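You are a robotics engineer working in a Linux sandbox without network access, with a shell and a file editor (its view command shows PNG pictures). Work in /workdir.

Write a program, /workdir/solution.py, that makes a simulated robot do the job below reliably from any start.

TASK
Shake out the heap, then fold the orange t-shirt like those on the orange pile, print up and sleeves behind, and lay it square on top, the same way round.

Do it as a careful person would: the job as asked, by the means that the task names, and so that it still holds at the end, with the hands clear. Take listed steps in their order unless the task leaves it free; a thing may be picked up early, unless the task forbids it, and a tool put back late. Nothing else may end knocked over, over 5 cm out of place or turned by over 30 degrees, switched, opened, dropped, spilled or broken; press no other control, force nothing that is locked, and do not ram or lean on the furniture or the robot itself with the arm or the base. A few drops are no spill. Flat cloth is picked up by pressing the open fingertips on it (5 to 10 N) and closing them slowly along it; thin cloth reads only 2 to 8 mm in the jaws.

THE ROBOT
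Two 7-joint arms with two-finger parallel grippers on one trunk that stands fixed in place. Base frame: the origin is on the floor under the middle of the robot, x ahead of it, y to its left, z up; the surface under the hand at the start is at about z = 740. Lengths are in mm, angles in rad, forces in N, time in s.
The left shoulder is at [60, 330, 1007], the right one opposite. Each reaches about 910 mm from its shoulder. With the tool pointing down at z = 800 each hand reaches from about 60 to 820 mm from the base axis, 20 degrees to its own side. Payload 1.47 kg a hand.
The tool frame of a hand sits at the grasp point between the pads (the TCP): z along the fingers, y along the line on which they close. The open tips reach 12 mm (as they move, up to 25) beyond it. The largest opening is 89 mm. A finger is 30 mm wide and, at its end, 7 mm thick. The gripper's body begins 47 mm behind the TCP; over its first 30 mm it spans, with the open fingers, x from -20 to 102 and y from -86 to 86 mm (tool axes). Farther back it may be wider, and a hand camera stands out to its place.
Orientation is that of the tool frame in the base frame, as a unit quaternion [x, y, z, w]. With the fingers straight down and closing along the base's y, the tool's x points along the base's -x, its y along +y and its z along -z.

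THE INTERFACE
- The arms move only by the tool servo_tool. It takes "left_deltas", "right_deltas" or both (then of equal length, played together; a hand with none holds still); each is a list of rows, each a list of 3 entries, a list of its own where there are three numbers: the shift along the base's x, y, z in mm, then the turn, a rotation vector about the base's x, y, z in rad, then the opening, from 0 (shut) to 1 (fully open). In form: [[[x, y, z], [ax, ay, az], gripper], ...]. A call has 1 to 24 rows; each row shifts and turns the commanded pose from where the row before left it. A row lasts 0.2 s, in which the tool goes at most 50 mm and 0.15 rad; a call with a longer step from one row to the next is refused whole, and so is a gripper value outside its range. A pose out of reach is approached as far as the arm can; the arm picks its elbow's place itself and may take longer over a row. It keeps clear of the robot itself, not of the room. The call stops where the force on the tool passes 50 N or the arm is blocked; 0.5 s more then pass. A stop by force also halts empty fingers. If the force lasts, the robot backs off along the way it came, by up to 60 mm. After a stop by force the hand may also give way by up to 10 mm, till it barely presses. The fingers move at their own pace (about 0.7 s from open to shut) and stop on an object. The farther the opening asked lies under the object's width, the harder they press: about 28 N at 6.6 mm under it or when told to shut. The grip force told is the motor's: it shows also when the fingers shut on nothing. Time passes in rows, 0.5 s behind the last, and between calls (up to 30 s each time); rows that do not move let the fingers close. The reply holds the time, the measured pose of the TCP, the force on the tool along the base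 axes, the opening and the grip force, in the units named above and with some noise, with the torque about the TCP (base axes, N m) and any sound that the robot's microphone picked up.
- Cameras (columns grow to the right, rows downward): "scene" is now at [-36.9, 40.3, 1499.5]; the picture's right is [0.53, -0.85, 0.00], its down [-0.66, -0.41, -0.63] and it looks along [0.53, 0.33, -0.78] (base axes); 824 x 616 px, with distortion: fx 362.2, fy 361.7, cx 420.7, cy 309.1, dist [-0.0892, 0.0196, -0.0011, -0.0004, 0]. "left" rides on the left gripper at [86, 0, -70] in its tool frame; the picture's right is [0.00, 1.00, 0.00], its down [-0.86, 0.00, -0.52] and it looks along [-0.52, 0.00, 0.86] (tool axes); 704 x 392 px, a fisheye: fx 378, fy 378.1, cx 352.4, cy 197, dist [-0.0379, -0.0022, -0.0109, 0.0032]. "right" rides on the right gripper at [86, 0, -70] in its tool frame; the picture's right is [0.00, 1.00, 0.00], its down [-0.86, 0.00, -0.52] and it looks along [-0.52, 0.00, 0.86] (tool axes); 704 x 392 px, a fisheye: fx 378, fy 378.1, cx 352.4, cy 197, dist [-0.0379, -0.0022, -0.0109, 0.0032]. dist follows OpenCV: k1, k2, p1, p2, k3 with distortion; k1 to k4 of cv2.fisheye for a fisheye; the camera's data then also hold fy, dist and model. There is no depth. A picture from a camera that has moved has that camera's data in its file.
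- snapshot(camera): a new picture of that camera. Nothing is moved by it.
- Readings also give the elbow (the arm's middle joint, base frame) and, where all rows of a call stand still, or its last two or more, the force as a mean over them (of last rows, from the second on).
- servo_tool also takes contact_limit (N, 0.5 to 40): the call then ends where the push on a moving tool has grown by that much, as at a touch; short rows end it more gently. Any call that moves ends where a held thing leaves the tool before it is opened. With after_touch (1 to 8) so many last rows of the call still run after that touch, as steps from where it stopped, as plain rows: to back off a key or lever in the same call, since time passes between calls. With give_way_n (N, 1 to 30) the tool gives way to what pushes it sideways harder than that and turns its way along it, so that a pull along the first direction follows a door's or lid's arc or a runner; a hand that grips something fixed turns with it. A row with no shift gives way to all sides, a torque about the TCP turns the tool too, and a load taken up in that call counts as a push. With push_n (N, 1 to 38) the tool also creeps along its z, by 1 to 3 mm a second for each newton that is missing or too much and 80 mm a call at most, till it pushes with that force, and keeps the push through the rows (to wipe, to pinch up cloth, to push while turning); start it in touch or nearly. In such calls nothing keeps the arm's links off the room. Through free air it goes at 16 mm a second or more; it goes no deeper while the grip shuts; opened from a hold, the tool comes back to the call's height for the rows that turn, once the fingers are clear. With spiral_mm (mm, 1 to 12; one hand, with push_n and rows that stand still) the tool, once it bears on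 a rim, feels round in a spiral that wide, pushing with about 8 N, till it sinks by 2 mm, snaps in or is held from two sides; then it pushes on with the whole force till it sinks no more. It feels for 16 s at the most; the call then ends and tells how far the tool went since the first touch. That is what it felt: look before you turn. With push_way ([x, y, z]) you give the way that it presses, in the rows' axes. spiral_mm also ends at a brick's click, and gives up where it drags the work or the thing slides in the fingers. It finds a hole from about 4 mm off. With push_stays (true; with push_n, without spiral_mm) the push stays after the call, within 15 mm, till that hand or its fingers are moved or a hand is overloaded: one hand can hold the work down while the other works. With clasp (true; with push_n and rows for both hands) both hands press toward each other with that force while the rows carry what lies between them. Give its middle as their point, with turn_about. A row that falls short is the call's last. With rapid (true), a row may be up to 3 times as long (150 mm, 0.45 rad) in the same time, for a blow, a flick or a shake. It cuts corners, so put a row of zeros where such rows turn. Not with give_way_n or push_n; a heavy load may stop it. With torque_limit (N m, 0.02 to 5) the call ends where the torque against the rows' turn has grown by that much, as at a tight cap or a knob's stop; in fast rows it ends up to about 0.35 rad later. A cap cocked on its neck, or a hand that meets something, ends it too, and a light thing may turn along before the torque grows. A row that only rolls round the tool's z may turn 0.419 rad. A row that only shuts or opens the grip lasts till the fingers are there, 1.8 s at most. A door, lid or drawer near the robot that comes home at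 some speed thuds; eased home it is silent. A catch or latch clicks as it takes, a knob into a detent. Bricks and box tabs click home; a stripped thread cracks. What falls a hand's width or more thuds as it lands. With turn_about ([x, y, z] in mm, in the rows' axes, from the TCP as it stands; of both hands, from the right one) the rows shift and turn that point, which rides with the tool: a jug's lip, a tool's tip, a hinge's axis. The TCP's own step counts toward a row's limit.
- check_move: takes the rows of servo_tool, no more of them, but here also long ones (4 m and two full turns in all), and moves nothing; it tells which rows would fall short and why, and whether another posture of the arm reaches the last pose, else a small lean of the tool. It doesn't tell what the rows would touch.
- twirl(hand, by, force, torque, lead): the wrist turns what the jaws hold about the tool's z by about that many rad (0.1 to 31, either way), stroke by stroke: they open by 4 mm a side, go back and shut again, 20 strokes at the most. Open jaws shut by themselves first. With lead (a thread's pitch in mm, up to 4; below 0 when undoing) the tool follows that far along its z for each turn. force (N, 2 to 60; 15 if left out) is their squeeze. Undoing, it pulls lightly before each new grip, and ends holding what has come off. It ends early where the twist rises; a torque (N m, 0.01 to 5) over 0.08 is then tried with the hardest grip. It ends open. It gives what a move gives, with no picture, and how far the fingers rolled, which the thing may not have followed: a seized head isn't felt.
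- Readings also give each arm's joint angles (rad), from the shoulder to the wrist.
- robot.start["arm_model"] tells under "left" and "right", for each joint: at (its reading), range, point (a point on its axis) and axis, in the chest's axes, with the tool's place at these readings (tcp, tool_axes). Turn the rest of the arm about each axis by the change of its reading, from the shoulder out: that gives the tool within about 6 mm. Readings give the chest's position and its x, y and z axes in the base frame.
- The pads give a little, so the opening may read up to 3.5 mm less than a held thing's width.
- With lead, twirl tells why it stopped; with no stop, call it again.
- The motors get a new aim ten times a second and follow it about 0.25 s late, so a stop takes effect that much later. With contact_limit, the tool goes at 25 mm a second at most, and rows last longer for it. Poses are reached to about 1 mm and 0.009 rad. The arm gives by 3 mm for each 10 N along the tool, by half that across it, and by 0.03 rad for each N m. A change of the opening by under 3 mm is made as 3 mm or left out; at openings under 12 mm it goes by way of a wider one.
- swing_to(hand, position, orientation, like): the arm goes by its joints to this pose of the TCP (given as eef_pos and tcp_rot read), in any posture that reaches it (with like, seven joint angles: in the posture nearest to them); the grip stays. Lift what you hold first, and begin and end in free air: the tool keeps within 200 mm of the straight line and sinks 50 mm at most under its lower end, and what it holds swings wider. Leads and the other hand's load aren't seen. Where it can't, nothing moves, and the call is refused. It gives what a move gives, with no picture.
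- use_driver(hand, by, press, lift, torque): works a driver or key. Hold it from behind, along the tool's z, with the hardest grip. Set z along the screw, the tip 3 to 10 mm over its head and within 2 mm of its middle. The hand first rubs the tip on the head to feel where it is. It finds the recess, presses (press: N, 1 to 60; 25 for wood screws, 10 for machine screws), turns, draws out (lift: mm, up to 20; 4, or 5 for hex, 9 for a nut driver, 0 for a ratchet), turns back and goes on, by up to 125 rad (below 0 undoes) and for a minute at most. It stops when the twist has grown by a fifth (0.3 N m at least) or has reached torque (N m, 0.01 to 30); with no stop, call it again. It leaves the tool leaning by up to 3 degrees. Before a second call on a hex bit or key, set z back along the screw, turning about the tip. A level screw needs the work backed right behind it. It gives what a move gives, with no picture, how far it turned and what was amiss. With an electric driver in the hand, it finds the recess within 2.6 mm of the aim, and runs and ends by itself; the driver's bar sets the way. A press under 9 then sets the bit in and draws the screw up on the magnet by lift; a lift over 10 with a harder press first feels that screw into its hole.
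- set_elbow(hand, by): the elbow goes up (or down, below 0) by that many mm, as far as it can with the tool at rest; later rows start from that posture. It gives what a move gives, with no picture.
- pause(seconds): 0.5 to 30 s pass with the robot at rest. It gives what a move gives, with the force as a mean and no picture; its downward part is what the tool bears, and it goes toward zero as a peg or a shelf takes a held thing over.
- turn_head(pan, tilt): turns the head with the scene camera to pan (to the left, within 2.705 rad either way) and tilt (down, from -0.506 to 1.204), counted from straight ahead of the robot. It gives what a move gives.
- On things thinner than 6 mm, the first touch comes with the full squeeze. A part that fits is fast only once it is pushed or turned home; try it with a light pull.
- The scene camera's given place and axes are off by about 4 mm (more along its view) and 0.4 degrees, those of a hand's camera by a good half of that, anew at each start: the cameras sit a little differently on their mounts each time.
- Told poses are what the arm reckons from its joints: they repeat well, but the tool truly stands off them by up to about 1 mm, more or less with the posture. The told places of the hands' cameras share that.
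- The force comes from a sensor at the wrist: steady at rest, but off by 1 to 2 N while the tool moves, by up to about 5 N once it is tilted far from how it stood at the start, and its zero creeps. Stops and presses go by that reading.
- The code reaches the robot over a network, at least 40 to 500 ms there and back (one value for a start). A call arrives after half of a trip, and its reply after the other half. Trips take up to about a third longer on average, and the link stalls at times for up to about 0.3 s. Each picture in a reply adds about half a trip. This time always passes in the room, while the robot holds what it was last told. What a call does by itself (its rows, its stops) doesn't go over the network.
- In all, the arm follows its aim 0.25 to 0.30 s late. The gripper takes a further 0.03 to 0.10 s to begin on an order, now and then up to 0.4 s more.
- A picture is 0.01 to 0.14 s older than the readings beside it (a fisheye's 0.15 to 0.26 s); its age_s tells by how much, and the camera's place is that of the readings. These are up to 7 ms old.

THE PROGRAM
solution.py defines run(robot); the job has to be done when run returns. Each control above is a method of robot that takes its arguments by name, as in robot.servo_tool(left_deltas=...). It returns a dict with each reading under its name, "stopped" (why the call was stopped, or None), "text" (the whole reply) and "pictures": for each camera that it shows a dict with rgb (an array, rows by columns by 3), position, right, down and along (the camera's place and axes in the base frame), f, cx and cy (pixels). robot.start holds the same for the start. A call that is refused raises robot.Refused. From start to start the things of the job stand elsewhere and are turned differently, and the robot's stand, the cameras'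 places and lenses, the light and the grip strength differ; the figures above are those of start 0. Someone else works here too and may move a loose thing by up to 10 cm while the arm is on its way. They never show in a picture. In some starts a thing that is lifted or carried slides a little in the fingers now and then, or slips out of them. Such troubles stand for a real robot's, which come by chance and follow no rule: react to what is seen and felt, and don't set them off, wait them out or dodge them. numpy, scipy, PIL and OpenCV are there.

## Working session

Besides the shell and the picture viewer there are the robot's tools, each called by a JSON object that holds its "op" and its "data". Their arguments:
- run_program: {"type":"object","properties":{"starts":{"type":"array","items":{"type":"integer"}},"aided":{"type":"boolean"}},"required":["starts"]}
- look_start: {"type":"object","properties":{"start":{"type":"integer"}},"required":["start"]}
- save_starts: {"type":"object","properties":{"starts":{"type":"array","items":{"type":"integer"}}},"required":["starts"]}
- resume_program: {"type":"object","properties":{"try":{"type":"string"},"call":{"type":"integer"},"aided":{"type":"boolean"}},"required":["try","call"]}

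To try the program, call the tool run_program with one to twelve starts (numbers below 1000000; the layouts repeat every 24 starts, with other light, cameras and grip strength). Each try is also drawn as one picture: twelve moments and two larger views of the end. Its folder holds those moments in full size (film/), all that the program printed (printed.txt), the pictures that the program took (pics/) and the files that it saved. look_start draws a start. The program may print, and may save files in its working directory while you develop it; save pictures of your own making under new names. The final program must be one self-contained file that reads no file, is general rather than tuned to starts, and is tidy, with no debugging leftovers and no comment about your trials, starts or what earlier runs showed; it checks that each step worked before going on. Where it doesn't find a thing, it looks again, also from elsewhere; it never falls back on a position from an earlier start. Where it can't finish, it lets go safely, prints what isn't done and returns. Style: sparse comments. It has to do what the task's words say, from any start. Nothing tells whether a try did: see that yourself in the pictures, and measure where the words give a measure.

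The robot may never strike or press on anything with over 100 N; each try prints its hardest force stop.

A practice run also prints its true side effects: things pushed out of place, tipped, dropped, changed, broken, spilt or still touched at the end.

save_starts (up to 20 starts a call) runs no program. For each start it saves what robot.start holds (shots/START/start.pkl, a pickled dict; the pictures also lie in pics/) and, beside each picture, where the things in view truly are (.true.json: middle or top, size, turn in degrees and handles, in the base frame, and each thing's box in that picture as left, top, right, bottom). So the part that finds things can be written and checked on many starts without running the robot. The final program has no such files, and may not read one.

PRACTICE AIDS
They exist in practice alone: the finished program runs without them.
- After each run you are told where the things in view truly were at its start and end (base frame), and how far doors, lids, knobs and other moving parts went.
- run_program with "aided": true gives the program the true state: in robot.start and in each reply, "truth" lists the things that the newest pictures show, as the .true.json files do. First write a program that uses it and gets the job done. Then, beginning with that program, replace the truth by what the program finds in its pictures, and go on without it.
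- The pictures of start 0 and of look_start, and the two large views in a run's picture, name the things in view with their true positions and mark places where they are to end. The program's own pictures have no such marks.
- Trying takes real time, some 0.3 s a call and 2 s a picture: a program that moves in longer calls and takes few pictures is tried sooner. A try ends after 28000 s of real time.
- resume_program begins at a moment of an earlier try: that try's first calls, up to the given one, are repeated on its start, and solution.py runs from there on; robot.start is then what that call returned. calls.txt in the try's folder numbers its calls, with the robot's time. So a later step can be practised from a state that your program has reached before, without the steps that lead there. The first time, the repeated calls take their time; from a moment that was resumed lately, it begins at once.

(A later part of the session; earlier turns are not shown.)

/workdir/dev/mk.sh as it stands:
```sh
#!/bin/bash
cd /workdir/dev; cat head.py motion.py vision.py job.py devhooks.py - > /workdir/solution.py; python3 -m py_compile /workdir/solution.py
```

```bash
cd /workdir/final; ls -la; cat mk.sh; wc -l *.py; cat job.py
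```

```text
total 216
drwxr-xr-x  2 agent agent  4096 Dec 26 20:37 .
drwxr-xr-x 10 agent agent  4096 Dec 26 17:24 ..
-rw-r--r--  1 agent agent 48533 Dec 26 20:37 cand.py
-rw-r--r--  1 agent agent   633 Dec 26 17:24 head.py
-rw-r--r--  1 agent agent 29491 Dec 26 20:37 job.py
-rwxr-xr-x  1 agent agent   337 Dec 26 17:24 mk.sh
-rw-r--r--  1 agent agent  8768 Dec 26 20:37 motion.py
-rw-r--r--  1 agent agent 47962 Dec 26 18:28 solution_023.py
-rw-r--r--  1 agent agent 47962 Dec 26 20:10 solution_024.py
-rw-r--r--  1 agent agent  9639 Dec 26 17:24 vision.py
#!/bin/bash
cd /workdir/final; python3 - <<'P'
parts=[open(f).read().strip('\n') for f in ('head.py','motion.py','vision.py','job.py')]
open('/workdir/solution.py','w').write('\n\n\n'.join(parts)+'\n')
P
python3 -m py_compile /workdir/solution.py; grep -nE "P\[|note\(|truth|photo|STATE" /workdir/solution.py; wc -l /workdir/solution.py
  1018 cand.py
    33 head.py
   583 job.py
   190 motion.py
  1005 solution_023.py
  1005 solution_024.py
   210 vision.py
  4044 total
# The flat shirt's outline: across from its middle line, and down from the collar's tips.
LENGTH = 426.0
HALF = np.array([[0, 12], [52, 0], [140, 42], [243, 110], [196, 187], [160, 173], [158, LENGTH]])
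SHIRT = np.vstack([HALF, HALF[:0:-1] * [-1, 1]])
SIDES = dict(zip(HANDS, (1, -1)))
CREASE = 84.0
PILE = 42.0
STRICT_UNTIL, STOP_AT = 1500.0, 2600.0
NOT_PILED = 'the shirt is not folded onto its pile'


class Job:
    def __init__(self, robot):
        self.robot = robot
        self.arms = Arms(robot)
        self.centre, self.far = np.array([470.0, 380.0]), 640.0
        self.held_at, self.failed = self.centre, []
        self.refolds, self.undone = 0, NOT_PILED

    def parked(self, hand, beside):
        """A pose high over the bench that keeps out of the other hand's way."""
        if hand == 'left':
            return make_pose(hand, [450, max(520, beside + 420), 1150], 0.0, PINCH)
        return make_pose(hand, [min(560, self.far - 170), min(-170, beside - 420), 1050], 0.9, PINCH)

    def look(self, hand, xy, height):
        """Two pictures from one place over xy, which between them see past the fingers."""
        pictures = []
        for lean in (0.56, 0.16):
            pose = np.array([*at(xy, height), 0, lean, 0, 1])
            pose[:3] -= rotation(pose).apply([86, 0, -70])
            while stretch(hand, pose[:3], pose[4:6]) > REACH:
                pose[:3] -= 10 * unit(pose[:3] - SHOULDER[hand])
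            self.arms.go({h: [pose if h == hand else self.parked(h, xy[1])] * 2 for h in HANDS}, step=100, rapid=True)
            if not pictures:
                for h in HANDS:
                    self.arms.untwist(h)
            pictures.append(self.robot.snapshot(camera=hand)['pictures'][hand])
        return pictures

    def survey(self):
        """Find the heap, the pile and the free part of the bench."""
        for shift in ((0, 0), (100, -150), (60, 120), (-60, -300)):
            self.view = top_view(self.look('left', self.centre + shift, 560))
            cloth, self.ink = cloth_mask(self.view)
            found = blobs(cloth)
            piles = [b for b in found if pile_like(self.view, b)]
            heaps = [b for b in found if not any(b is pile for pile in piles)]
            if not (piles and heaps):
                continue
            self.pile = GRID[piles[0]].mean(0)
            self.shirt, self.line = heaps[0], outline(heaps[0])
            bare, things = bench(self.view, cloth, self.shirt)
            self.bench = bench_top(bare, self.shirt)
            self.near, self.far = GRID[self.bench, 0].min(), GRID[self.bench, 0].max()
            if self.far - self.near > LENGTH + 30 and self.make_room(things):
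                self.centre = np.array([(self.near + self.far) / 2 - 20, (self.left + self.right) / 2])
                return
        raise Trouble('the heap, the pile or the bench is not in view')

    def make_room(self, things):
        """Take those things as the obstacles, unless they leave no room for the shirt."""
        free = self.bench & ~things
        first, last = (int((self.near + x - ORIGIN[0]) / MM) for x in (20, 420))
        rows, _ = ndimage.label(free[:, first:last].all(1))
        ys = GRID[rows == np.argmax(np.bincount(rows, minlength=2)[1:]) + 1, 0, 1]
        if len(ys) * MM < LENGTH:
            return False
        self.things, self.right, self.left = things, ys[0], ys[-1]
        self.room, self.clear = signed_distance(free), signed_distance(~things)
        return True

    def see_shirt(self):
        for shift in ((0, 0), (60, -180)):
            self.view = top_view(self.look('left', self.centre + shift, 560))
            cloth, self.ink = cloth_mask(self.view)
            found = blobs(cloth)
            piles = [b for b in found if pile_like(self.view, b) and np.linalg.norm(GRID[b].mean(0) - self.pile) < 160]
            others = [b for b in found if not any(b is pile for pile in piles)]
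            if piles and others:
                self.pile = GRID[piles[0]].mean(0)
                bare, things = bench(self.view, cloth, others[0])
                self.make_room(morph(self.things & ~bare, cv2.MORPH_OPEN, 6) | things)
            else:
                others = blobs(cloth & (self.clear > 0), 3000)
            if others:
                self.shirt, self.line = others[0], outline(others[0])
                return
        raise Missing('the shirt is not on the bench')

    def lay_trailing(self, height):
        """Lay down what hangs from the left hand so that its lowest tip trails on the right."""
        end = np.array([self.near + 210, min(self.left - 30, self.right + 600)])
        start = end - np.array([0.18, 1.12]) * height
        self.arms.go({'left': [hover('left', start, height, 0), hover('left', start + [0, 15], height, 0)]})
        self.arms.go({'left': [hover('left', end - [0, 25], 20, 0), hover('left', end, 10, 0)]}, step=42)
        self.arms.release(['left'], (0, 20))
        self.held_at = end

    def shake_heap(self):
        xy = GRID[self.shirt].mean(0)
        grip = hover('left', xy, 45, 0, 0.5)
        self.arms.go({'left': [changed(grip, (0, 0, 110)), grip]})
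        self.arms.go({'left': changed(grip, opening=0)})
        if not self.arms.holds('left'):
            raise Trouble('the heap was missed')
        self.arms.go({'left': hover('left', xy, 400, 0)})
        high = self.arms.pose['left'].copy()
        low = changed(high, (0, 0, -80))
        self.arms.go({'left': [low, low, high, high, low, low, high, high]}, step=140, rapid=True)
        self.lay_trailing(380)

    def distances(self, place):
        return np.linalg.norm(self.line - place, axis=1)

    def nearest(self, place):
        return np.argmin(self.distances(place))

    def farthest(self, place, usable=True):
        return np.argmax(self.distances(place) * (sample(self.clear, self.line) > 25) * usable)

    def tip(self, k):
        """A point of the outline, and the way from there into the cloth."""
        around = self.line[np.arange(k - 15, k + 16) % len(self.line)]
        return self.line[k], unit(around.mean(0) - self.line[k])

    def take(self, edges, thickness=5.0, bite=PINCH):
        """Pinch the cloth's edge, given for each hand as a point and the way into the cloth."""
        empty = list(edges)
        for extra in (0, 0.15):
            poses = {hand: pinch_pose(hand, edges[hand][0] + (44 * (bite + extra) - 6) * edges[hand][1],
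                                      angle(edges[hand][1]), bite + extra) for hand in empty}
            empty = self.arms.pinch(poses, {hand: 6 * edges[hand][1] for hand in empty}, thickness)
            if not empty:
                return
            self.arms.release(empty)
        raise Trouble('the pinch is empty')

    def hang(self, k):
        self.take({'left': self.tip(k)})
        self.arms.go({'left': hover('left', self.arms.tip('left'), 300, 0)})
        self.lay_trailing(520)

    def hang_by_far_end(self, place):
        """Hang the shirt by its point farthest from the place, but not by one that has just failed."""
        usable = self.distances(SHOULDER['left'][:2]) > NEAREST
        for spot in self.failed:
            usable &= self.distances(spot) > 50
        k = self.farthest(place, usable)
        self.failed.append(self.line[k])
        self.hang(k)
        self.failed.clear()

    def grip(self):
        """The middle between the hands, the angle from right to left, their distance and how each is turned."""
        left, right = (self.arms.tip(hand) for hand in HANDS)
        across = angle(left - right)
        turns = {hand: self.arms.pose[hand][3] - across for hand in HANDS}
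        return (left + right) / 2, across, np.linalg.norm(left - right), turns

    @staticmethod
    def carry(middle, across, width, gap, turns):
        return {hand: hover(hand, middle + side * width / 2 * polar(across), gap, across + turns[hand])
                for hand, side in SIDES.items()}

    def glide(self, *stations, **options):
        self.arms.reach({hand: [poses[hand] for poses in stations] for hand in HANDS}, 40, **options)

    def ends(self):
        """The held end of the trailed shirt, and the hem's apex at its other end, away from the collar."""
        last = self.farthest(self.held_at)
        first = self.farthest(self.line[last])
        axis = unit(self.line[last] - self.line[first])
        along, aside = np.array([axis, left_of(axis)]) @ (self.line - self.line[first]).T
        bend = np.where((along > 45) & (along < 150), bends(self.line, 9), 0)
        collars = [c for c in find_collars(self.line) if c['error'] < 1.3 and c['width'] > 80]
        if bend.min() < -0.8:
            side = np.sign(wrap(first - np.argmin(bend), len(self.line)))
        elif collars:
            side = -np.sign((collars[0]['middle'] - self.line[first]) @ left_of(axis))
        else:
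            side = np.sign(left_of(axis)[0])
        for k in np.argsort(-(along + 1.4 * side * aside)):
            xy = self.line[k]
            if (along[k] > 0.75 * along[last] and sample(self.room, xy[None])[0] > 5
                    and touching('right', xy + 10 * polar(outward('right', xy)), outward('right', xy)) is not None):
                return {'left': self.tip(first), 'right': self.tip(k)}
        raise Trouble('the trailing end is out of reach')

    def spread_diagonal(self):
        self.take(self.ends())
        middle, across, width, turns = self.grip()
        start = np.array([max(self.near + 20, 250), self.right + 50 + width / 2])
        end = start + [360, 0]
        self.glide(self.carry(middle, across, width, 120, turns), self.carry(start, np.pi / 2, width + 10, 330, turns))
        self.glide(self.carry(end - [25, 0], np.pi / 2, width + 10, 25, turns),
                   self.carry(end, np.pi / 2, width + 10, 10, turns), step=42)
        self.arms.release(HANDS, (15, 0))
        self.held_at = end - [0, width / 2]

    def find_collar(self):
        for collar in find_collars(self.line):
            if collar['error'] < 1.3 and collar['width'] > 80 and min(s[2] for s in collar['sides']) >= 60:
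                return collar
        return None

    def face_up(self, collar):
        strength = neckline_depth(self.view, collar)
        chest = np.linalg.norm(GRID[self.ink] - collar['middle'] - 125 * collar['frame'][1], axis=1) < 50
        return strength > 0.028 or chest.sum() * MM ** 2 > 400

    def shoulders(self, collar):
        """The shoulder edges for the two hands, and whether the print would face the robot once they are lifted."""
        across, down = collar['frame']
        edges = []
        for side, (end, _, _) in zip((-1, 1), collar['sides']):
            tip = collar['middle'] + side * across * collar['width'] / 2
            along = unit(end - tip)
            edges.append((self.line[self.nearest(tip + 130 * along)], side * left_of(along)))
        edges.sort(key=lambda edge: -(edge[0] @ polar(1.1)))
        top_faces_robot = down @ left_of(edges[0][0] - edges[1][0]) > 0
        return dict(zip(HANDS, edges)), top_faces_robot == self.face_up(collar)

    def sleeve_beyond(self, collar, shoulder):
        across, down = collar['frame']
        side = np.sign((shoulder - collar['middle']) @ across)
        return self.nearest(collar['middle'] + side * 265 * across + 110 * down)

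    def plan_flat(self, width):
        """Where on the free table two hands can lay the shirt: the collar's middle and the way to the hem."""
        best = (-np.inf, None, None)
        edge = np.vstack([np.linspace(a, b, 4, endpoint=False) for a, b in zip(SHIRT, np.roll(SHIRT, -1, 0))])
        xs, ys = np.meshgrid(self.near + np.arange(0, 160, 10), np.arange(self.right + 150, self.left - 150, 10))
        tops = np.stack([xs.ravel(), ys.ravel()], 1)
        for way in np.radians(np.arange(-30, 16, 5)):
            down = polar(way)
            spots = tops[:, None] + edge @ np.array([left_of(down), down])
            for top, room, clear in zip(tops, sample(self.room, spots).min(1), sample(self.clear, spots).min(1)):
                right = top - left_of(down) * width / 2
                reaches = ((at(right + 35 * down, 30), 0.75), (at(right + 420 * down, 340), 1.1),
                           (at(top + 40 * down - CREASE * left_of(down), 30), 0.42))
                slack = min(REACH - stretch('right', p, polar(outward('right', p)) * tilt) for p, tilt in reaches)
                score = (2 * min(room, 25) + min(clear, 60) + 2 * min(slack, 0) + 0.1 * min(slack, 60) - 20 * abs(way)
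                         + 0.3 * min(top[0], 270))
                if score > best[0]:
                    best = (score, top, down)
        return best[1:]

    def lay_by_shoulders(self, collar, edges):
        self.take(edges, 4)
        middle, across, width, turns = self.grip()
        held = (middle - collar['middle']) @ collar['frame'][1]
        top, way = self.plan_flat(width)
        end = top + (held - 5) * way
        hanging = LENGTH - held

        def station(ahead, gap):
            return self.carry(end + ahead * way, angle(way) + np.pi / 2, width + 8, gap, turns)

        self.glide(self.carry(middle, across, width, 150, turns), station(hanging + 25, hanging + 35), step=45)
        self.glide(station(hanging - 35, hanging - 5), station(25, 25), station(0, 8), step=42)
        self.arms.release(HANDS, -15 * way)
        self.held_at = end

    def set_frame(self, collar):
        """The shirt's own axes: from the collar's middle toward the middle of its lower body."""
        self.top = collar['middle']
        points = GRID[self.shirt] - self.top
        lower = points[points @ collar['frame'][1] > 215]
        down = unit(lower.mean(0)) if len(lower) else collar['frame'][1]
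        self.frame = np.array([left_of(down), down])

    @property
    def own(self):
        return (self.line - self.top) @ self.frame.T

    def place(self, u, v):
        return self.top + np.array([u, v]) @ self.frame
< truncated lines 305-316 >
...r u in (-110, 0, 110))
        skew = angle(self.frame @ collar['frame'][1]) - np.pi / 2
        spread = 140 < min(sides) and max(sides) < 175 and min(sleeves) > 200 and hem > LENGTH - 20
        in_reach = self.frame[1, 0] > 0.75 and self.shoulder_pinch('right', CREASE, 40) is not None
        return spread and abs(skew) < 0.12 and in_reach and not self.face_up(collar)

    def sleeve_tip(self, side):
        own = self.own
        return own[np.argmax(np.where(own[:, 1] < 230, own @ (polar(0.1) * [side, 1]), 0))]

    def fold_over(self, side, edge, crease, level, stack):
        """Turn the edge over the crease to that level of the shirt, and brush it flat on leaving."""
        way = -side * self.frame[0]
        self.take({'left': (self.place(*edge), way)}, 4, 0.34)
        start, heading = self.arms.tip('left'), self.arms.pose['left'][3]
        reach = (self.top - start) @ way - crease
        rise = (level - edge[1]) * self.frame[1]
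        twist = 2 * wrap(angle(self.frame[1]) - heading, np.pi)

        def pose(along, gap, share=1.0, opening=0.0):
            return hover('left', start + along * way + share * rise, gap, heading + share * twist, opening)

        self.arms.go({'left': [pose(0.25 * reach, 0.4 * reach + 3, 0.1), pose(0.9 * reach, 0.8 * reach + 3, 0.45),
                               pose(1.5 * reach, 0.55 * reach + stack / 2, 0.8), pose(2 * reach, stack)]}, step=25)
        if not self.arms.holds('left'):
            raise Trouble('the edge slipped')
        self.arms.go({'left': [pose(2 * reach + along, stack + up, opening=0.22)
                               for along, up in ((0, -1), (1, -1), (30, 12), (45, 80))]}, step=30)

    def excess(self, side):
        """The point that stands out farthest on that side of the strip, and by how much."""
        own = self.own
        over = side * own[:, 0] - np.interp(own[:, 1], (60, 160, LENGTH), (102, 88, 80))
        return own[np.argmax(over)], over.max()

    def fold_sides(self):
        """Fold each side over the back, first at the hem and then with its sleeve, which leaves a strip."""
        for side, stack in ((1, 11), (-1, 19)):
            self.fold_over(side, (side * self.edge_at(side, 355), 355), CREASE + 5, 355, 9)
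            self.see_shirt()
            self.fold_over(side, self.sleeve_tip(side) + [0, 4], CREASE, 102, stack)
            self.see_shirt()
            point, over = self.excess(side)
            if over > 30:
                self.fold_over(side, point, CREASE, point[1], stack)
                self.see_shirt()
        narrowest = min(self.edge_at(side, v) for side in (1, -1) for v in range(60, 400, 30))
        if narrowest < 45 or max(self.excess(side)[1] for side in (1, -1)) > 18:
            raise Trouble('the sides are not folded straight')

    def see_stack(self, spot, height):
        view = top_view(self.look('right', spot, 480), height)
        found = blobs(cloth_mask(view)[0])
        return view, sorted(found, key=lambda b: np.linalg.norm(GRID[b].mean(0) - self.pile))

    def see_pile(self):
        """The pile's middle, and the way to its collar: the print's disc lies the other way."""
        spot = self.pile
        for shift in ((70, -60), (-50, 60), (0, 0), (0, 0)):
            view, found = self.see_stack(spot, PILE - 8)
            piles = [b for b in found if pile_like(view, b)]
            if not piles:
                spot = self.pile + shift
                continue
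            centre, _, turn = cv2.minAreaRect(outline(piles[0]).astype(np.float32))
            self.pile, self.disc = np.array(centre), find_disc(view, piles[0])[0]
            self.pile_way = max((polar(np.radians(turn + k)) for k in (0, 90, 180, 270)),
                                key=lambda way: way @ (self.pile - self.disc))
            if np.linalg.norm(self.pile - spot) < 50:
                return
            spot = self.pile
        raise Trouble('the pile is not in view')

    @staticmethod
    def facing_out(hand, xy, way):
        """The heading that closes the jaws along the way, with the camera turned from the other hand."""
        return outward(hand, xy) + np.clip(angle(way) + SIDES[hand] * 1.45 - outward(hand, xy), -2.75, 2.75)

    def shoulder_pinch(self, hand, u, v):
        xy = self.place(SIDES[hand] * u, v)
        return touching(hand, xy, self.facing_out(hand, xy, self.frame[1]), 0.56, 0.2)

    def take_shoulders(self):
        """Pinch the strip's shoulders. A thin pinch may lack the lower layers, so it is made once more."""
        empty = list(HANDS)
        for v, least in ((47, 5.0), (51, 2.3), (57, 2.3)):
            poses = {hand: self.shoulder_pinch(hand, np.clip(self.edge_at(SIDES[hand], 55) - 10, 74, CREASE), v)
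                     for hand in empty}
            if any(pose is None for pose in poses.values()):
                raise Trouble('the shoulders are out of reach')
            empty = self.arms.pinch(poses, {hand: 5 * self.frame[1] for hand in empty}, 7, 8, least)
            if not empty:
                return
            self.arms.release(empty, opening=0.56)
        raise Trouble('the pinch is empty')

    def drape(self):
        """Lift the strip, trail its lower half onto the pile and lay the upper half back over it."""
        middle, _, width, _ = self.grip()
        aside, held = self.frame @ (middle - self.top)
        hanging, down = LENGTH - held, self.frame[1]
        tilts = {hand: np.linalg.norm(self.arms.pose[hand][4:6]) for hand in HANDS}
        way = polar(angle(self.pile_way) + 0.025)
        fold = self.pile - 123 * way + aside * left_of(way)

        def station(xy, way, gap, inward):
            poses = {}
            for hand, side in SIDES.items():
                spot = xy + side * (width + 14) / 2 * left_of(way)
                tilt = tilts[hand] + (0.1 * inward if hand == 'right' else 0)
                poses[hand] = hover(hand, spot, gap, self.facing_out(hand, spot, way), lean=-tilt * side * left_of(way))
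            return poses

        def over(along, gap, inward=1.0):
            return station(fold + along * way, way, PILE + gap, inward)

        lift = ((10, 0, 50), (20, 30, 220), (40, 120, hanging + 20), (60, 170, hanging + 70))
        self.glide(*[station(middle + ahead * down - right * left_of(down), down, gap, min(1, gap / 220))
                     for ahead, right, gap in lift], step=35)
        self.glide(over(175, hanging + 38), over(175, hanging + 20), step=30)
        self.glide(over(140, hanging - 15), over(10, 275), step=25)
        self.glide(over(-18, 172), step=25)
        end = 227 - held
        self.glide(over(75, 125, 0.5), over(end - 30, 45, 0), over(end, 15, 0), step=25)
        if not all(self.arms.holds(hand) for hand in HANDS):
            raise Trouble('a shoulder slipped')
        # The far fingers make way, and the near ones unroll the shoulders and the collar.
        leave = ((4, 0, 0.3), (19, 1, 0.6), (20, 1, 0.6), (82, 1, 0.6), (102, 90, 0.6))
        self.arms.go({hand: [changed(pose, (*(along * way), up), opening) for along, up, opening in leave]
                      for hand, pose in self.arms.pose.items()}, step=30)

    def pat(self):
        """Press the folded shirt down lightly, along both its sides."""
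        way = self.pile_way
        for along in (70, 0, -70):
            poses = {}
            for hand, side in SIDES.items():
                out = side * left_of(way)
                spot = self.pile + along * way + 62 * out
                poses[hand] = hover(hand, spot, PILE + 60, self.facing_out(hand, spot, way), 0.6, -0.3 * out)
            self.arms.go(poses)
            self.arms.go({hand: changed(pose, (0, 0, -60)) for hand, pose in poses.items()}, contact_limit=6)
            self.arms.go(poses)
        self.arms.go({hand: changed(pose, (0, 0, 150)) for hand, pose in poses.items()}, step=90, rapid=True)

    def faults(self):
        """What may be wrong with the shirt as it lies on the pile, each with its share of what is allowed."""
        for shift in ((0, 0), (40, -30)):
            view, found = self.see_stack(self.pile + shift, PILE + 20)
            disc, roundness = find_disc(view, found[0]) if len(found) == 1 else (None, 0)
            if disc is not None:
                break
        else:
            return {'does not lie print up on the pile': np.inf}
        frame = np.array([left_of(self.pile_way), self.pile_way])
        u, v = frame @ (outline(found[0]) - self.pile).T
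        aside, ahead = frame @ (disc - self.disc)
        a, b = np.moveaxis((GRID - disc) @ frame.T, -1, 0)
        plain = (morph(found[0], cv2.MORPH_ERODE, 12) & (np.hypot(a, b) > 44) & (b > -80) & (b < 58)
                 & ((np.abs(a) > 60) | (b > -35)))
        collars = [dict(middle=disc + np.array([off, 120]) @ frame, frame=-frame) for off in (-8, 0, 8)]
        seam = max(neckline_depth(view, collar) for collar in collars)
        return {'stands out at a side': (np.abs(u).max() - 90) / 18,
                'stands out at an end': (np.abs(v).max() - 109) / 22,
                'lies off the middle': max(abs(aside) / 16, abs(ahead - 23) / 20),
                'does not show its collar in the middle': 0.042 / max(seam, 1e-3),
                'is not smooth': max((1 - roundness) / 0.13, wrinkles(view, plain) / 0.056)}

    def take_back(self):
        """Pick the shirt off the pile and trail it out on the bench."""
        self.arms.go({'right': self.parked('right', self.pile[1])})
        for along in (55, -20):
            pose = pinch_pose('left', self.pile + along * self.pile_way, angle(self.pile_way))
            if not self.arms.pinch({'left': pose}, {'left': np.zeros(2)}, PILE + 20):
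                self.arms.go({'left': hover('left', self.arms.tip('left'), PILE + 520, -0.5)}, step=35)
                return self.lay_trailing(520)
            self.arms.release(['left'])
        raise Trouble('the shirt is not on the pile')

    def let_go(self):
        """Lay down whatever still hangs from a hand, and raise both hands."""
        holding = [hand for hand in HANDS if self.arms.holds(hand) and self.arms.pose[hand][6] < 0.05]
        free = {hand: changed(self.arms.pose[hand], (0, 0, max(0, TABLE + 130 - self.arms.pose[hand][2])), PINCH)
                for hand in HANDS if hand not in holding}
        if free:
            self.arms.go(free)
        if not holding:
            return
        if all(self.arms.pose[hand][2] < TABLE + 70 for hand in holding):
            return self.arms.release(holding)
        if holding == ['left']:
            self.arms.go({'right': self.parked('right', 100)})
            self.arms.go({'left': hover('left', self.arms.tip('left'), 540, 0)})
            return self.lay_trailing(520)
        if holding == ['right']:
            self.arms.go({'left': self.parked('left', 200)})
            spot = np.array([self.near + 170, self.right + 170])
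            turn = outward('right', spot)
            self.arms.go({'right': [hover('right', self.arms.tip('right'), 500, turn), hover('right', spot, 480, turn),
                                    hover('right', spot, 40, turn)]})
        else:
            middle, across, width, turns = self.grip()
            spot = np.array([self.near + 170, self.right + 60 + width / 2])
            self.glide(self.carry(middle, across, width, 470, turns),
                       self.carry(spot + [120, 0], np.pi / 2, width, 470, turns),
                       self.carry(spot, np.pi / 2, width, 30, turns))
        self.arms.release(holding)
        self.held_at = self.arms.tip(holding[0])

    def recover(self):
        for way in (self.let_go, lambda: self.arms.release(HANDS)):
            try:
                return way()
            except (Trouble, self.robot.Refused) as trouble:
                print('While letting go:', trouble)

    def work_cloth(self, last, again):
        """The step that suits the cloth as the last one has left it. Returns the stage reached."""
        self.see_shirt()
        collar = self.find_collar()
        if collar and last in ('shoulders', 'lost') and again < 2 and self.lies_flat(collar):
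            self.fold_sides()
            self.see_pile()
            self.take_shoulders()
            self.drape()
            self.pat()
            return 'piled'
        if collar and last in ('diagonal', 'shoulders', 'lost') and again < 1:
            edges, print_faces_robot = self.shoulders(collar)
            if print_faces_robot:
                self.lay_by_shoulders(collar, edges)
                return 'shoulders'
            self.hang(self.sleeve_beyond(collar, edges['right'][0]))
            return 'hung'
        if last == 'hung':
            self.spread_diagonal()
            return 'diagonal'
        self.hang_by_far_end(self.line[self.farthest(self.held_at)] if last == 'diagonal' else self.held_at)
        return 'shaken' if last == 'fetched' else 'hung'

    def judge(self):
        """Keep the fold, or have it done again; the later it is, the more is let pass."""
        faults = self.faults()
        worst = max(faults, key=faults.get)
        self.undone = 'the shirt ' + worst if faults[worst] > 1 else None
        if faults[worst] <= (1 + 0.08 * self.refolds if self.elapsed < STRICT_UNTIL else 1.6):
            return 'finished'
        print('Folding again, as', self.undone)
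        self.refolds += 1
        self.undone = NOT_PILED
        return 'astray'

    def advance(self, stage, again):
        if stage == 'unseen':
            self.survey()
            return 'heap'
        if stage == 'heap':
            if again:
                self.see_shirt()
            self.shake_heap()
            return 'shaken'
        if stage == 'piled':
            return self.judge()
        if stage == 'astray':
            self.take_back()
            return 'fetched'
        return self.work_cloth(stage, again)

    @property
    def elapsed(self):
        return self.arms.reply['time'] - self.robot.start['time']

    def work(self):
        """Go from stage to stage; after a trouble, let go and carry on from what the next look shows."""
        stage, again, troubles = 'unseen', 0, 0
        while stage != 'finished' and troubles < 8 and self.elapsed < STOP_AT:
            try:
                reached, troubles = self.advance(stage, again), 0
            except (Trouble, self.robot.Refused, ValueError, IndexError) as trouble:
                print('Looking again, as', trouble)
                troubles += 1
                self.recover()
                if stage == 'unseen' or (stage in ('heap', 'piled') and again < 2):
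                    reached = stage
                else:
                    reached = 'astray' if isinstance(trouble, Missing) else 'lost'
            again = again + 1 if reached == stage else 0
            stage = reached


def run(robot):
    job = Job(robot)
    job.work()
    print('Not done: ' + job.undone if job.undone else 'Done: the shirt lies folded on its pile')
```

```bash
cd /workdir/final; cat head.py motion.py
```

```text
"""Shake out the orange t-shirt, lay it flat, fold its sides in and drape it folded onto its pile."""
import cv2
import numpy as np
from scipy import ndimage, optimize
from scipy.spatial.transform import Rotation

TABLE = 740.0


def unit(v):
    return np.asarray(v, float) / (np.linalg.norm(v) + 1e-9)


def polar(a):
    return np.array([np.cos(a), np.sin(a)])


def angle(v):
    return float(np.arctan2(v[1], v[0]))


def left_of(v):
    return np.array([-v[1], v[0]])


def wrap(a, period=2 * np.pi):
    return (a + period / 2) % period - period / 2


def at(xy, height):
    return np.array([xy[0], xy[1], TABLE + height])


HANDS = ('left', 'right')
SHOULDER = {'left': np.array([60.0, 330.0, 1007.0]), 'right': np.array([60.0, -330.0, 1007.0])}
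REACH, NEAREST = 630.0, 180.0
PINCH = 0.45

# A pose is [x, y, z, heading of the tool's x, lean toward x, lean toward y, opening].


class Trouble(Exception):
    """A step did not work; the hands have to let go and look again."""


class Missing(Trouble):
    """The shirt is not on the free part of the bench."""


def rotation(pose):
    return Rotation.from_rotvec([pose[5], -pose[4], 0]) * Rotation.from_euler('xz', [np.pi, pose[3]])


def stretch(hand, position, lean):
    """Distance from the shoulder to the wrist."""
    tilt = np.linalg.norm(lean)
    axis = np.append(unit(lean) * np.sin(tilt), -np.cos(tilt))
    to_wrist = position - 247 * axis - SHOULDER[hand]
    along = to_wrist @ axis
    return np.hypot(along, np.linalg.norm(to_wrist - along * axis) - 76)


def outward(hand, position):
    return angle(np.asarray(position)[:2] - SHOULDER[hand][:2])


def needed_lean(hand, position, way=None, most=1.2, base=(0, 0)):
    way = polar(outward(hand, position) if way is None else way)
    leans = base + way * np.arange(0, most + 0.01, 0.04)[:, None]
    stretches = np.array([stretch(hand, position, lean) for lean in leans])
    easy = stretches < REACH - 15
    return leans[np.argmax(easy) if easy.any() else np.argmin(stretches)]


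def depth(pose):
    """How far the open hand's lowest point lies under the TCP."""
    half = 7 + 44.5 * pose[6]
    points = [[x, s * y, z] for s in (-1, 1) for x, y, z in (
        (-15, half, 24), (15, half, 24), (-20, half + 40, -47), (20, half + 40, -47), (102, 25, -47))]
    return -rotation(pose).apply(points)[:, 2].min()


def make_pose(hand, position, heading, opening=0.0, lean=None):
    lean = needed_lean(hand, position) if lean is None else lean
    return np.concatenate([position, [heading], lean, [opening]])


def hover(hand, xy, gap, heading, opening=0.0, lean=(0, 0)):
    """The pose that keeps the fingertips at xy, that far over the table, leaning on as the reach demands."""
    lean = needed_lean(hand, at(xy, gap + 24), most=0.85 if gap < 150 else 1.2, base=lean)
    pose = np.concatenate([at(xy, 0), [heading], lean, [opening]])
    pose[:2] -= 15 * rotation(pose).apply([0, 0, 1])[:2]
    pose[2] += gap + depth(pose)
    return pose


def touching(hand, xy, heading, opening=PINCH, camera_down=0.0):
    """Both fingertips on the table round xy, leaning only as the reach demands; None if it is too far."""
    camera_up = np.cos(heading - outward(hand, xy)) >= 0 and not camera_down
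    way = polar(heading) * (1 if camera_up else -1)
    tilt = np.linalg.norm(needed_lean(hand, at(xy, 24), angle(way), 0.8 if camera_up else 0.56))
    tilt = max(tilt, camera_down)
    back = 24 * np.sin(tilt) - 15 * np.cos(tilt) * min(1, tilt / 0.15)
    pose = np.concatenate([at(xy - back * way, 0), [heading], tilt * way, [opening]])
    pose[2] += depth(pose)
    return pose if stretch(hand, pose[:3], pose[4:6]) < REACH else None


def elbow_room(hand, pose):
    """Distance from the wrist to the other arm's shoulder."""
    other = SHOULDER[hand] * [1, -1, 1]
    return np.linalg.norm(pose[:3] - rotation(pose).apply([0, 0, 247]) - other)


def pinch_pose(hand, xy, across, opening=PINCH):
    """A touching pose that closes as nearly along `across` as the reach allows."""
    out = outward(hand, xy)
    poses = [touching(hand, xy, out + share * wrap(across + np.pi / 2 - out, np.pi), opening)
             for share in np.linspace(1, 0, 7)]
    poses = [pose for pose in poses if pose is not None]
    if not poses:
        raise Trouble('the cloth is out of reach')
    return max(poses, key=lambda pose: min(elbow_room(hand, pose), 225))


def changed(pose, shift=(0, 0, 0), opening=None):
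    pose = pose.copy()
    pose[:3] += shift
    if opening is not None:
        pose[6] = opening
    return pose


class Arms:
    def __init__(self, robot):
        self.robot = robot
        self.pose = {hand: np.append(np.zeros(6), min(1, robot.start[hand + '_gripper_width'] / 88)) for hand in HANDS}
        self.read(robot.start)

    def read(self, reply):
        self.reply = reply
        for (hand, pose), sense in zip(self.pose.items(), (1, -1)):
            turn = Rotation.from_quat(reply[hand + '_tcp_rot'])
            axis = turn.apply([0, 0, 1])
            pose[:3] = reply[hand + '_eef_pos']
            pose[4:6] = unit(axis[:2]) * np.arccos(np.clip(-axis[2], -1, 1))
            upright = Rotation.from_rotvec([-pose[5], pose[4], 0]) * turn
            rough = outward(hand, pose) + sense * reply[hand + '_joint angles'][6]
            pose[3] = rough + wrap(angle(upright.apply([1, 0, 0])) - rough)

    def force(self, hand):
        return np.array(self.reply[hand + '_wrist_force'])

    def holds(self, hand):
        return self.reply[hand + '_gripper_width'] > 1.0

    def go(self, paths, step=48.0, **options):
        """Move the hands in step with each other through their lists of poses."""
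        paths = {hand: np.vstack([self.pose[hand], path]) for hand, path in paths.items()}
        turn = 0.42 if options.get('rapid') else 0.14
        rows = {hand: [] for hand in paths}
        for leg in np.diff(np.stack(list(paths.values()), 1), axis=0):
            need = np.maximum(np.linalg.norm(leg[:, :3], axis=1) / step,
                              (np.abs(leg[:, 3]) + np.linalg.norm(leg[:, 4:6], axis=1)) / turn)
            count = max(1, int(np.ceil(need.max())))
            for hand, change in zip(paths, leg):
                rows[hand] += [change / count] * count
        poses = {hand: paths[hand][0] + np.cumsum([np.zeros(7)] + rows[hand], axis=0) for hand in paths}
        for first in range(0, len(next(iter(rows.values()))), 24):
            deltas = {}
            for hand in paths:
                part = poses[hand][first:first + 25]
                deltas[hand + '_deltas'] = [
                    [(b - a)[:3].tolist(), (rotation(b) * rotation(a).inv()).as_rotvec().tolist(),
                     float(np.clip(round(b[6], 3), 0, 1))] for a, b in zip(part, part[1:])]
                self.pose[hand][6] = np.clip(part[-1][6], 0, 1)
            self.read(self.robot.servo_tool(**deltas, **options))
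            if self.reply['stopped'] and 'contact_limit' in options:
                break
            if self.reply['stopped']:
                raise Trouble(self.reply['stopped'])
        return max(np.linalg.norm(self.pose[hand][:3] - path[-1, :3]) for hand, path in paths.items())

    def reach(self, paths, within, **options):
        """Like go, but a hand that falls short of its last pose tries again."""
        for _ in range(3):
            if self.go(paths, **options) < within:
                return
            paths = {hand: np.atleast_2d(path)[-1] for hand, path in paths.items()}
        raise Trouble('a hand cannot get to its place')

    def untwist(self, hand):
        """Bring an elbow that has wandered round back over its arm."""
        joints, pose = self.reply[hand + '_joint angles'], self.pose[hand]
        if abs(joints[2]) > 1.2:
            posture = [outward(hand, pose), -0.3, 0, 2.0, 0, 1.3, joints[6]]
            try:
                self.read(self.robot.swing_to(hand=hand, position=pose[:3].tolist(),
                                              orientation=rotation(pose).as_quat().tolist(), like=posture))
            except self.robot.Refused:
                self.read(self.robot.set_elbow(hand=hand, by=150))

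    def pinch(self, poses, slides, thickness=4.0, force=7.0, least=1.4):
        """Press on the cloth and close along it, while each hand slides a little. Returns the hands left empty."""
        above, on = ({hand: changed(pose, (0, 0, thickness + gap)) for hand, pose in poses.items()} for gap in (65, 1))
        self.reach(above, 8, step=90, rapid=True)
        if self.go(on, contact_limit=9) > 20:
            raise Trouble('a hand cannot get down to the cloth')
        self.go({hand: [changed(self.pose[hand], np.append((1 - share) * slides[hand], 0), share * pose[6])
                        for share in (1, 1, 0.8, 0.6, 0.36, 0, 0)] for hand, pose in poses.items()},
                push_n=force, push_way=[0, 0, -1])
        return [hand for hand in poses if self.reply[hand + '_gripper_width'] < least]

    def tip(self, hand):
        """Where the fingertips are, seen from above."""
        pose = self.pose[hand]
        return pose[:2] + 15 * rotation(pose).apply([0, 0, 1])[:2]

    def release(self, hands, away=(0, 0), opening=0.4):
        self.go({hand: [changed(self.pose[hand], shift, opening) for shift in (
            (0, 0, 0), (away[0] / 2, away[1] / 2, 12), (away[0], away[1], 80))] for hand in hands}, step=40)
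```

```bash
cd /workdir/final; cat vision.py
```

```text
MM = 1.5
ORIGIN = np.array([60.0, -330.0])
GRID = np.stack(np.meshgrid(np.arange(660), np.arange(860)), -1) * MM + ORIGIN
PALEST_WOOD = 0.045  # overexposed wood reads less red than this


def disc(mm):
    n = 2 * int(round(mm / MM)) + 1
    return cv2.getStructuringElement(cv2.MORPH_ELLIPSE, (n, n))


def morph(mask, op, mm):
    return cv2.morphologyEx(mask.astype(np.uint8), op, disc(mm)) > 0


def sample(image, points):
    px = (np.asarray(points, float) - ORIGIN) / MM
    return ndimage.map_coordinates(image, [px[..., 1], px[..., 0]], order=1, mode='nearest')


def project(picture, points):
    """Pixels of base-frame points in a hand camera's fisheye picture."""
    d = points - picture['position']
    x, y, z = (d @ np.asarray(picture[k]) for k in ('right', 'down', 'along'))
    r = np.hypot(x, y) + 1e-9
    t = np.arctan2(r, z)
    scale = np.minimum(t, 1.3) * np.polyval([*picture['dist'][::-1], 1], np.minimum(t, 1.3) ** 2) / r
    return picture['f'] * x * scale + picture['cx'], picture['fy'] * y * scale + picture['cy']


def top_view(pictures, height=5.0):
    """The pictures blended into one view from above of the plane at that height."""
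    points = np.dstack([GRID, np.full(GRID.shape[:2], TABLE + height)])
    total, weights = 0.0, 0.0
    for picture in pictures:
        u, v = (c.astype(np.float32) for c in project(picture, points))
        rows, cols = picture['rgb'].shape[:2]
        usable = np.zeros((rows, cols), np.uint8)
        usable[4:int(0.58 * rows), 35:-35] = 1
        usable[4:-4, int(0.36 * cols):int(0.64 * cols)] = 1
        weight = cv2.remap(cv2.distanceTransform(usable, cv2.DIST_L2, 3), u, v, cv2.INTER_LINEAR)
        weight = weight[..., None] ** 4
        total = total + weight * cv2.remap(picture['rgb'], u, v, cv2.INTER_CUBIC)
        weights = weights + weight
    return (total / (weights + 1e-6)).astype(np.float32)


def redness(view):
    soft = cv2.GaussianBlur(view, (0, 0), 1.0)
    return (soft[..., 0] - soft[..., 1]) / (soft[..., 0] + soft[..., 1] + 8)


def cloth_mask(view):
    """Orange cloth with its print, and the print's dark ink alone."""
    red = redness(view)
    light = cv2.GaussianBlur(view[..., 0], (0, 0), 1.0)
    lit = light > 0.4 * np.percentile(light[light > 0], 80)
    wood = max(np.median(red[lit]), PALEST_WOOD)
    orange = np.median(red[lit & (red > wood + 0.7 * (np.percentile(red[lit], 99) - wood))])
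    cloth = morph(red > wood + 0.55 * (orange - wood), cv2.MORPH_OPEN, 3)
    dark = (light > 0) & (light < 0.55 * np.median(light[cloth & lit])) & ~cloth
    blue = cv2.GaussianBlur(view[..., 2], (0, 0), 1.5)
    ink = morph(dark & (blue > 0.45 * light), cv2.MORPH_OPEN, 3) & morph(cloth, cv2.MORPH_CLOSE, 45)
    whole = ndimage.binary_fill_holes(morph(cloth | ink, cv2.MORPH_CLOSE, 2))
    return whole, ink | morph(dark & whole, cv2.MORPH_OPEN, 3)


def blobs(mask, least=12000):
    labels, n = ndimage.label(mask)
    sizes = np.bincount(labels.ravel())[1:] * MM ** 2
    return [labels == k + 1 for k in np.argsort(-sizes) if sizes[k] > least]


def outline(mask, step=2.0):
    """The mask's edge, anticlockwise from above, at even steps."""
    contours, _ = cv2.findContours(mask.astype(np.uint8), cv2.RETR_EXTERNAL, cv2.CHAIN_APPROX_NONE)
    line = max(contours, key=len)[:, 0] * MM + ORIGIN
    if cv2.contourArea(line.astype(np.float32), True) < 0:
        line = line[::-1]
    line = ndimage.gaussian_filter1d(line, 1.0, axis=0, mode='wrap')
    line = np.vstack([line, line[:1]])
    run = np.append(0, np.cumsum(np.linalg.norm(np.diff(line, axis=0), axis=1)))
    even = np.arange(0, run[-1], step)
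    return np.stack([np.interp(even, run, line[:, k]) for k in (0, 1)], 1)


def bends(line, reach):
    """How far the outline turns outward at each point, in rad."""
    before, after = line - np.roll(line, reach, 0), np.roll(line, -reach, 0) - line
    return wrap(np.arctan2(after[:, 1], after[:, 0]) - np.arctan2(before[:, 1], before[:, 0]))


def corners(line, reach=6, least=0.5):
    bend = bends(line, reach)
    return np.flatnonzero((bend == ndimage.maximum_filter1d(bend, 2 * reach + 1, mode='wrap')) & (bend > least))


def seams(view):
    """Depth of thin dark lines, as a share of the brightness round them."""
    light = np.log(cv2.GaussianBlur(view[..., 0] + view[..., 1], (0, 0), 1.0) + 5)
    return cv2.morphologyEx(light, cv2.MORPH_BLACKHAT, disc(6))


def find_collars(line):
    """Notches in the outline that are shaped like the neck opening, best first."""
    found, n, tips = [], len(line), corners(line)
    for i in tips:
        for j in tips:
            span = (j - i) % n
            width = np.linalg.norm(line[j] - line[i])
            if not (70 < width < 122 and 2 * span < 1.35 * width + 10):
                continue
            across = unit(line[j] - line[i])
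            frame = np.array([across, left_of(across)])
            middle = (line[i] + line[j]) / 2
            u, v = frame @ (line[np.arange(i, i + span + 1) % n] - middle).T
            arc = 1 - np.abs(2 * u / width) ** 2.6
            dip = (arc @ v) / (arc @ arc)
            error = np.sqrt(np.mean((v - dip * arc) ** 2))
            if not (6 < dip < 28 and error < 3.2):
                continue
            sides = []
            for start, way in ((i, -1), (j, 1)):
                edge = line[(start + way * np.arange(8, 48)) % n]
                first = frame @ unit(edge[16] - edge[0])
                slope = np.arctan2(first[1], way * first[0])
                off = np.abs((edge - edge[0]) @ left_of(first @ frame))
                bad = np.flatnonzero(off > 4 + 0.25 * np.maximum(0, 2 * np.arange(40) - 32))
                straight = 16 + 2 * (bad[0] if len(bad) else 40)
                sides.append((edge[-1], slope, straight if 0.05 < slope < 0.95 else 0))
            found.append(dict(middle=middle, frame=frame, width=width, dip=dip, error=error, sides=sides))
    return sorted(found, key=lambda c: c['error'] - 0.03 * sum(s[2] for s in c['sides']))


def neckline_depth(view, collar):
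    """Strength of the front's deep neck seam below the collar; the back has none there."""
    lines = seams(view)
    t = np.linspace(0.5, np.pi - 0.5, 30)
    return max(np.percentile(sample(lines, collar['middle'] + np.stack(
        [shift + half * np.cos(t), deep * np.sin(t)], 1) @ collar['frame']), 35)
        for half in np.arange(48, 70, 3) for deep in np.arange(52, 82, 2) for shift in (-4, 0, 4))


def run_around(flags, index):
    """First and last index of the run of true flags round the index."""
    labels, _ = ndimage.label(flags)
    where = np.flatnonzero(labels == labels[index])
    return where[0], where[-1]


def bench(view, cloth, shirt):
    """Where the bare bench top shows round the shirt, and the things that stand on it."""
    soft = cv2.GaussianBlur(view, (0, 0), 2.0)
    red, light = redness(soft), soft[..., 1]
    yellow = (soft[..., 1] - soft[..., 2]) / (soft[..., 1] + soft[..., 2] + 8)
    ring = morph(shirt, cv2.MORPH_DILATE, 90) & ~morph(cloth, cv2.MORPH_DILATE, 15) & (light > 0)
    wood_red, wood_yellow, wood_light = (np.median(a[ring]) for a in (red, yellow, light))
    wood_red = max(wood_red, PALEST_WOOD)
    tinted = red > wood_red + 0.22 * (np.median(red[shirt]) - wood_red)
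    bare = (yellow > 0.62 * wood_yellow) & (light > 0.5 * wood_light) & ~tinted
    things = np.zeros_like(bare)
    beside = morph(shirt, cv2.MORPH_DILATE, 16)
    for thing in blobs(morph(tinted & ~morph(shirt, cv2.MORPH_DILATE, 12), cv2.MORPH_OPEN, 6), 3000):
        if not (thing & beside).any() or (thing & cloth).any():
            things |= ndimage.binary_fill_holes(thing)
    return bare, things


def bench_top(bare, shirt):
    """The rectangle of bench round the shirt; patches of glare and shade count as part of it."""
    top = ndimage.binary_fill_holes(morph(bare | shirt, cv2.MORPH_CLOSE, 12))
    row, col = (int(c) for c in ndimage.center_of_mass(shirt))
    near, far = run_around(top[max(0, row - 200):row + 200].mean(0) > 0.55, col)
    right, left = run_around(top[:, near:far + 1].mean(1) > 0.35, row)
    top[:] = False
    top[right:left + 1, near:far + 1] = True
    return top


def signed_distance(mask):
    inside, outside = (cv2.distanceTransform(m.astype(np.uint8), cv2.DIST_L2, 5) for m in (mask, ~mask))
    return (inside - outside) * MM


def find_disc(view, blob):
    """Middle of the print's disc on a blob of cloth, and how round it shows (1 when it lies flat)."""
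    red = redness(view)
    orange = np.median(red[blob])
    palest = np.percentile(red[morph(blob, cv2.MORPH_ERODE, 9)], 8)
    pale = ndimage.binary_fill_holes(blob & (red < (orange + palest) / 2))
    found = blobs(morph(pale, cv2.MORPH_OPEN, 17), 2000)
    if not found or palest > 0.8 * orange:
        return None, 0.0
    spread = np.linalg.eigvalsh(np.cov(GRID[found[0]].T))
    return GRID[found[0]].mean(0), np.sqrt(spread[0] / spread[1])


def pile_like(view, blob):
    """Whether a blob is a neat rectangle with the print on it."""
    _, size, _ = cv2.minAreaRect(outline(blob).astype(np.float32))
    return (150 < min(size) < 270 and max(size) < 310 and blob.sum() * MM ** 2 > 0.82 * size[0] * size[1]
            and find_disc(view, blob)[0] is not None)


def wrinkles(view, plain):
    """Contrast of finger-wide light and shade on the plain cloth."""
    light, weight = np.log(view[..., 0] + 5), plain.astype(np.float32)
    fine, wide = (cv2.GaussianBlur(light * weight, (0, 0), mm / MM) / (cv2.GaussianBlur(weight, (0, 0), mm / MM) + 1e-6)
                  for mm in (3, 9))
    return np.percentile(np.abs(fine - wide)[plain], 97)
```

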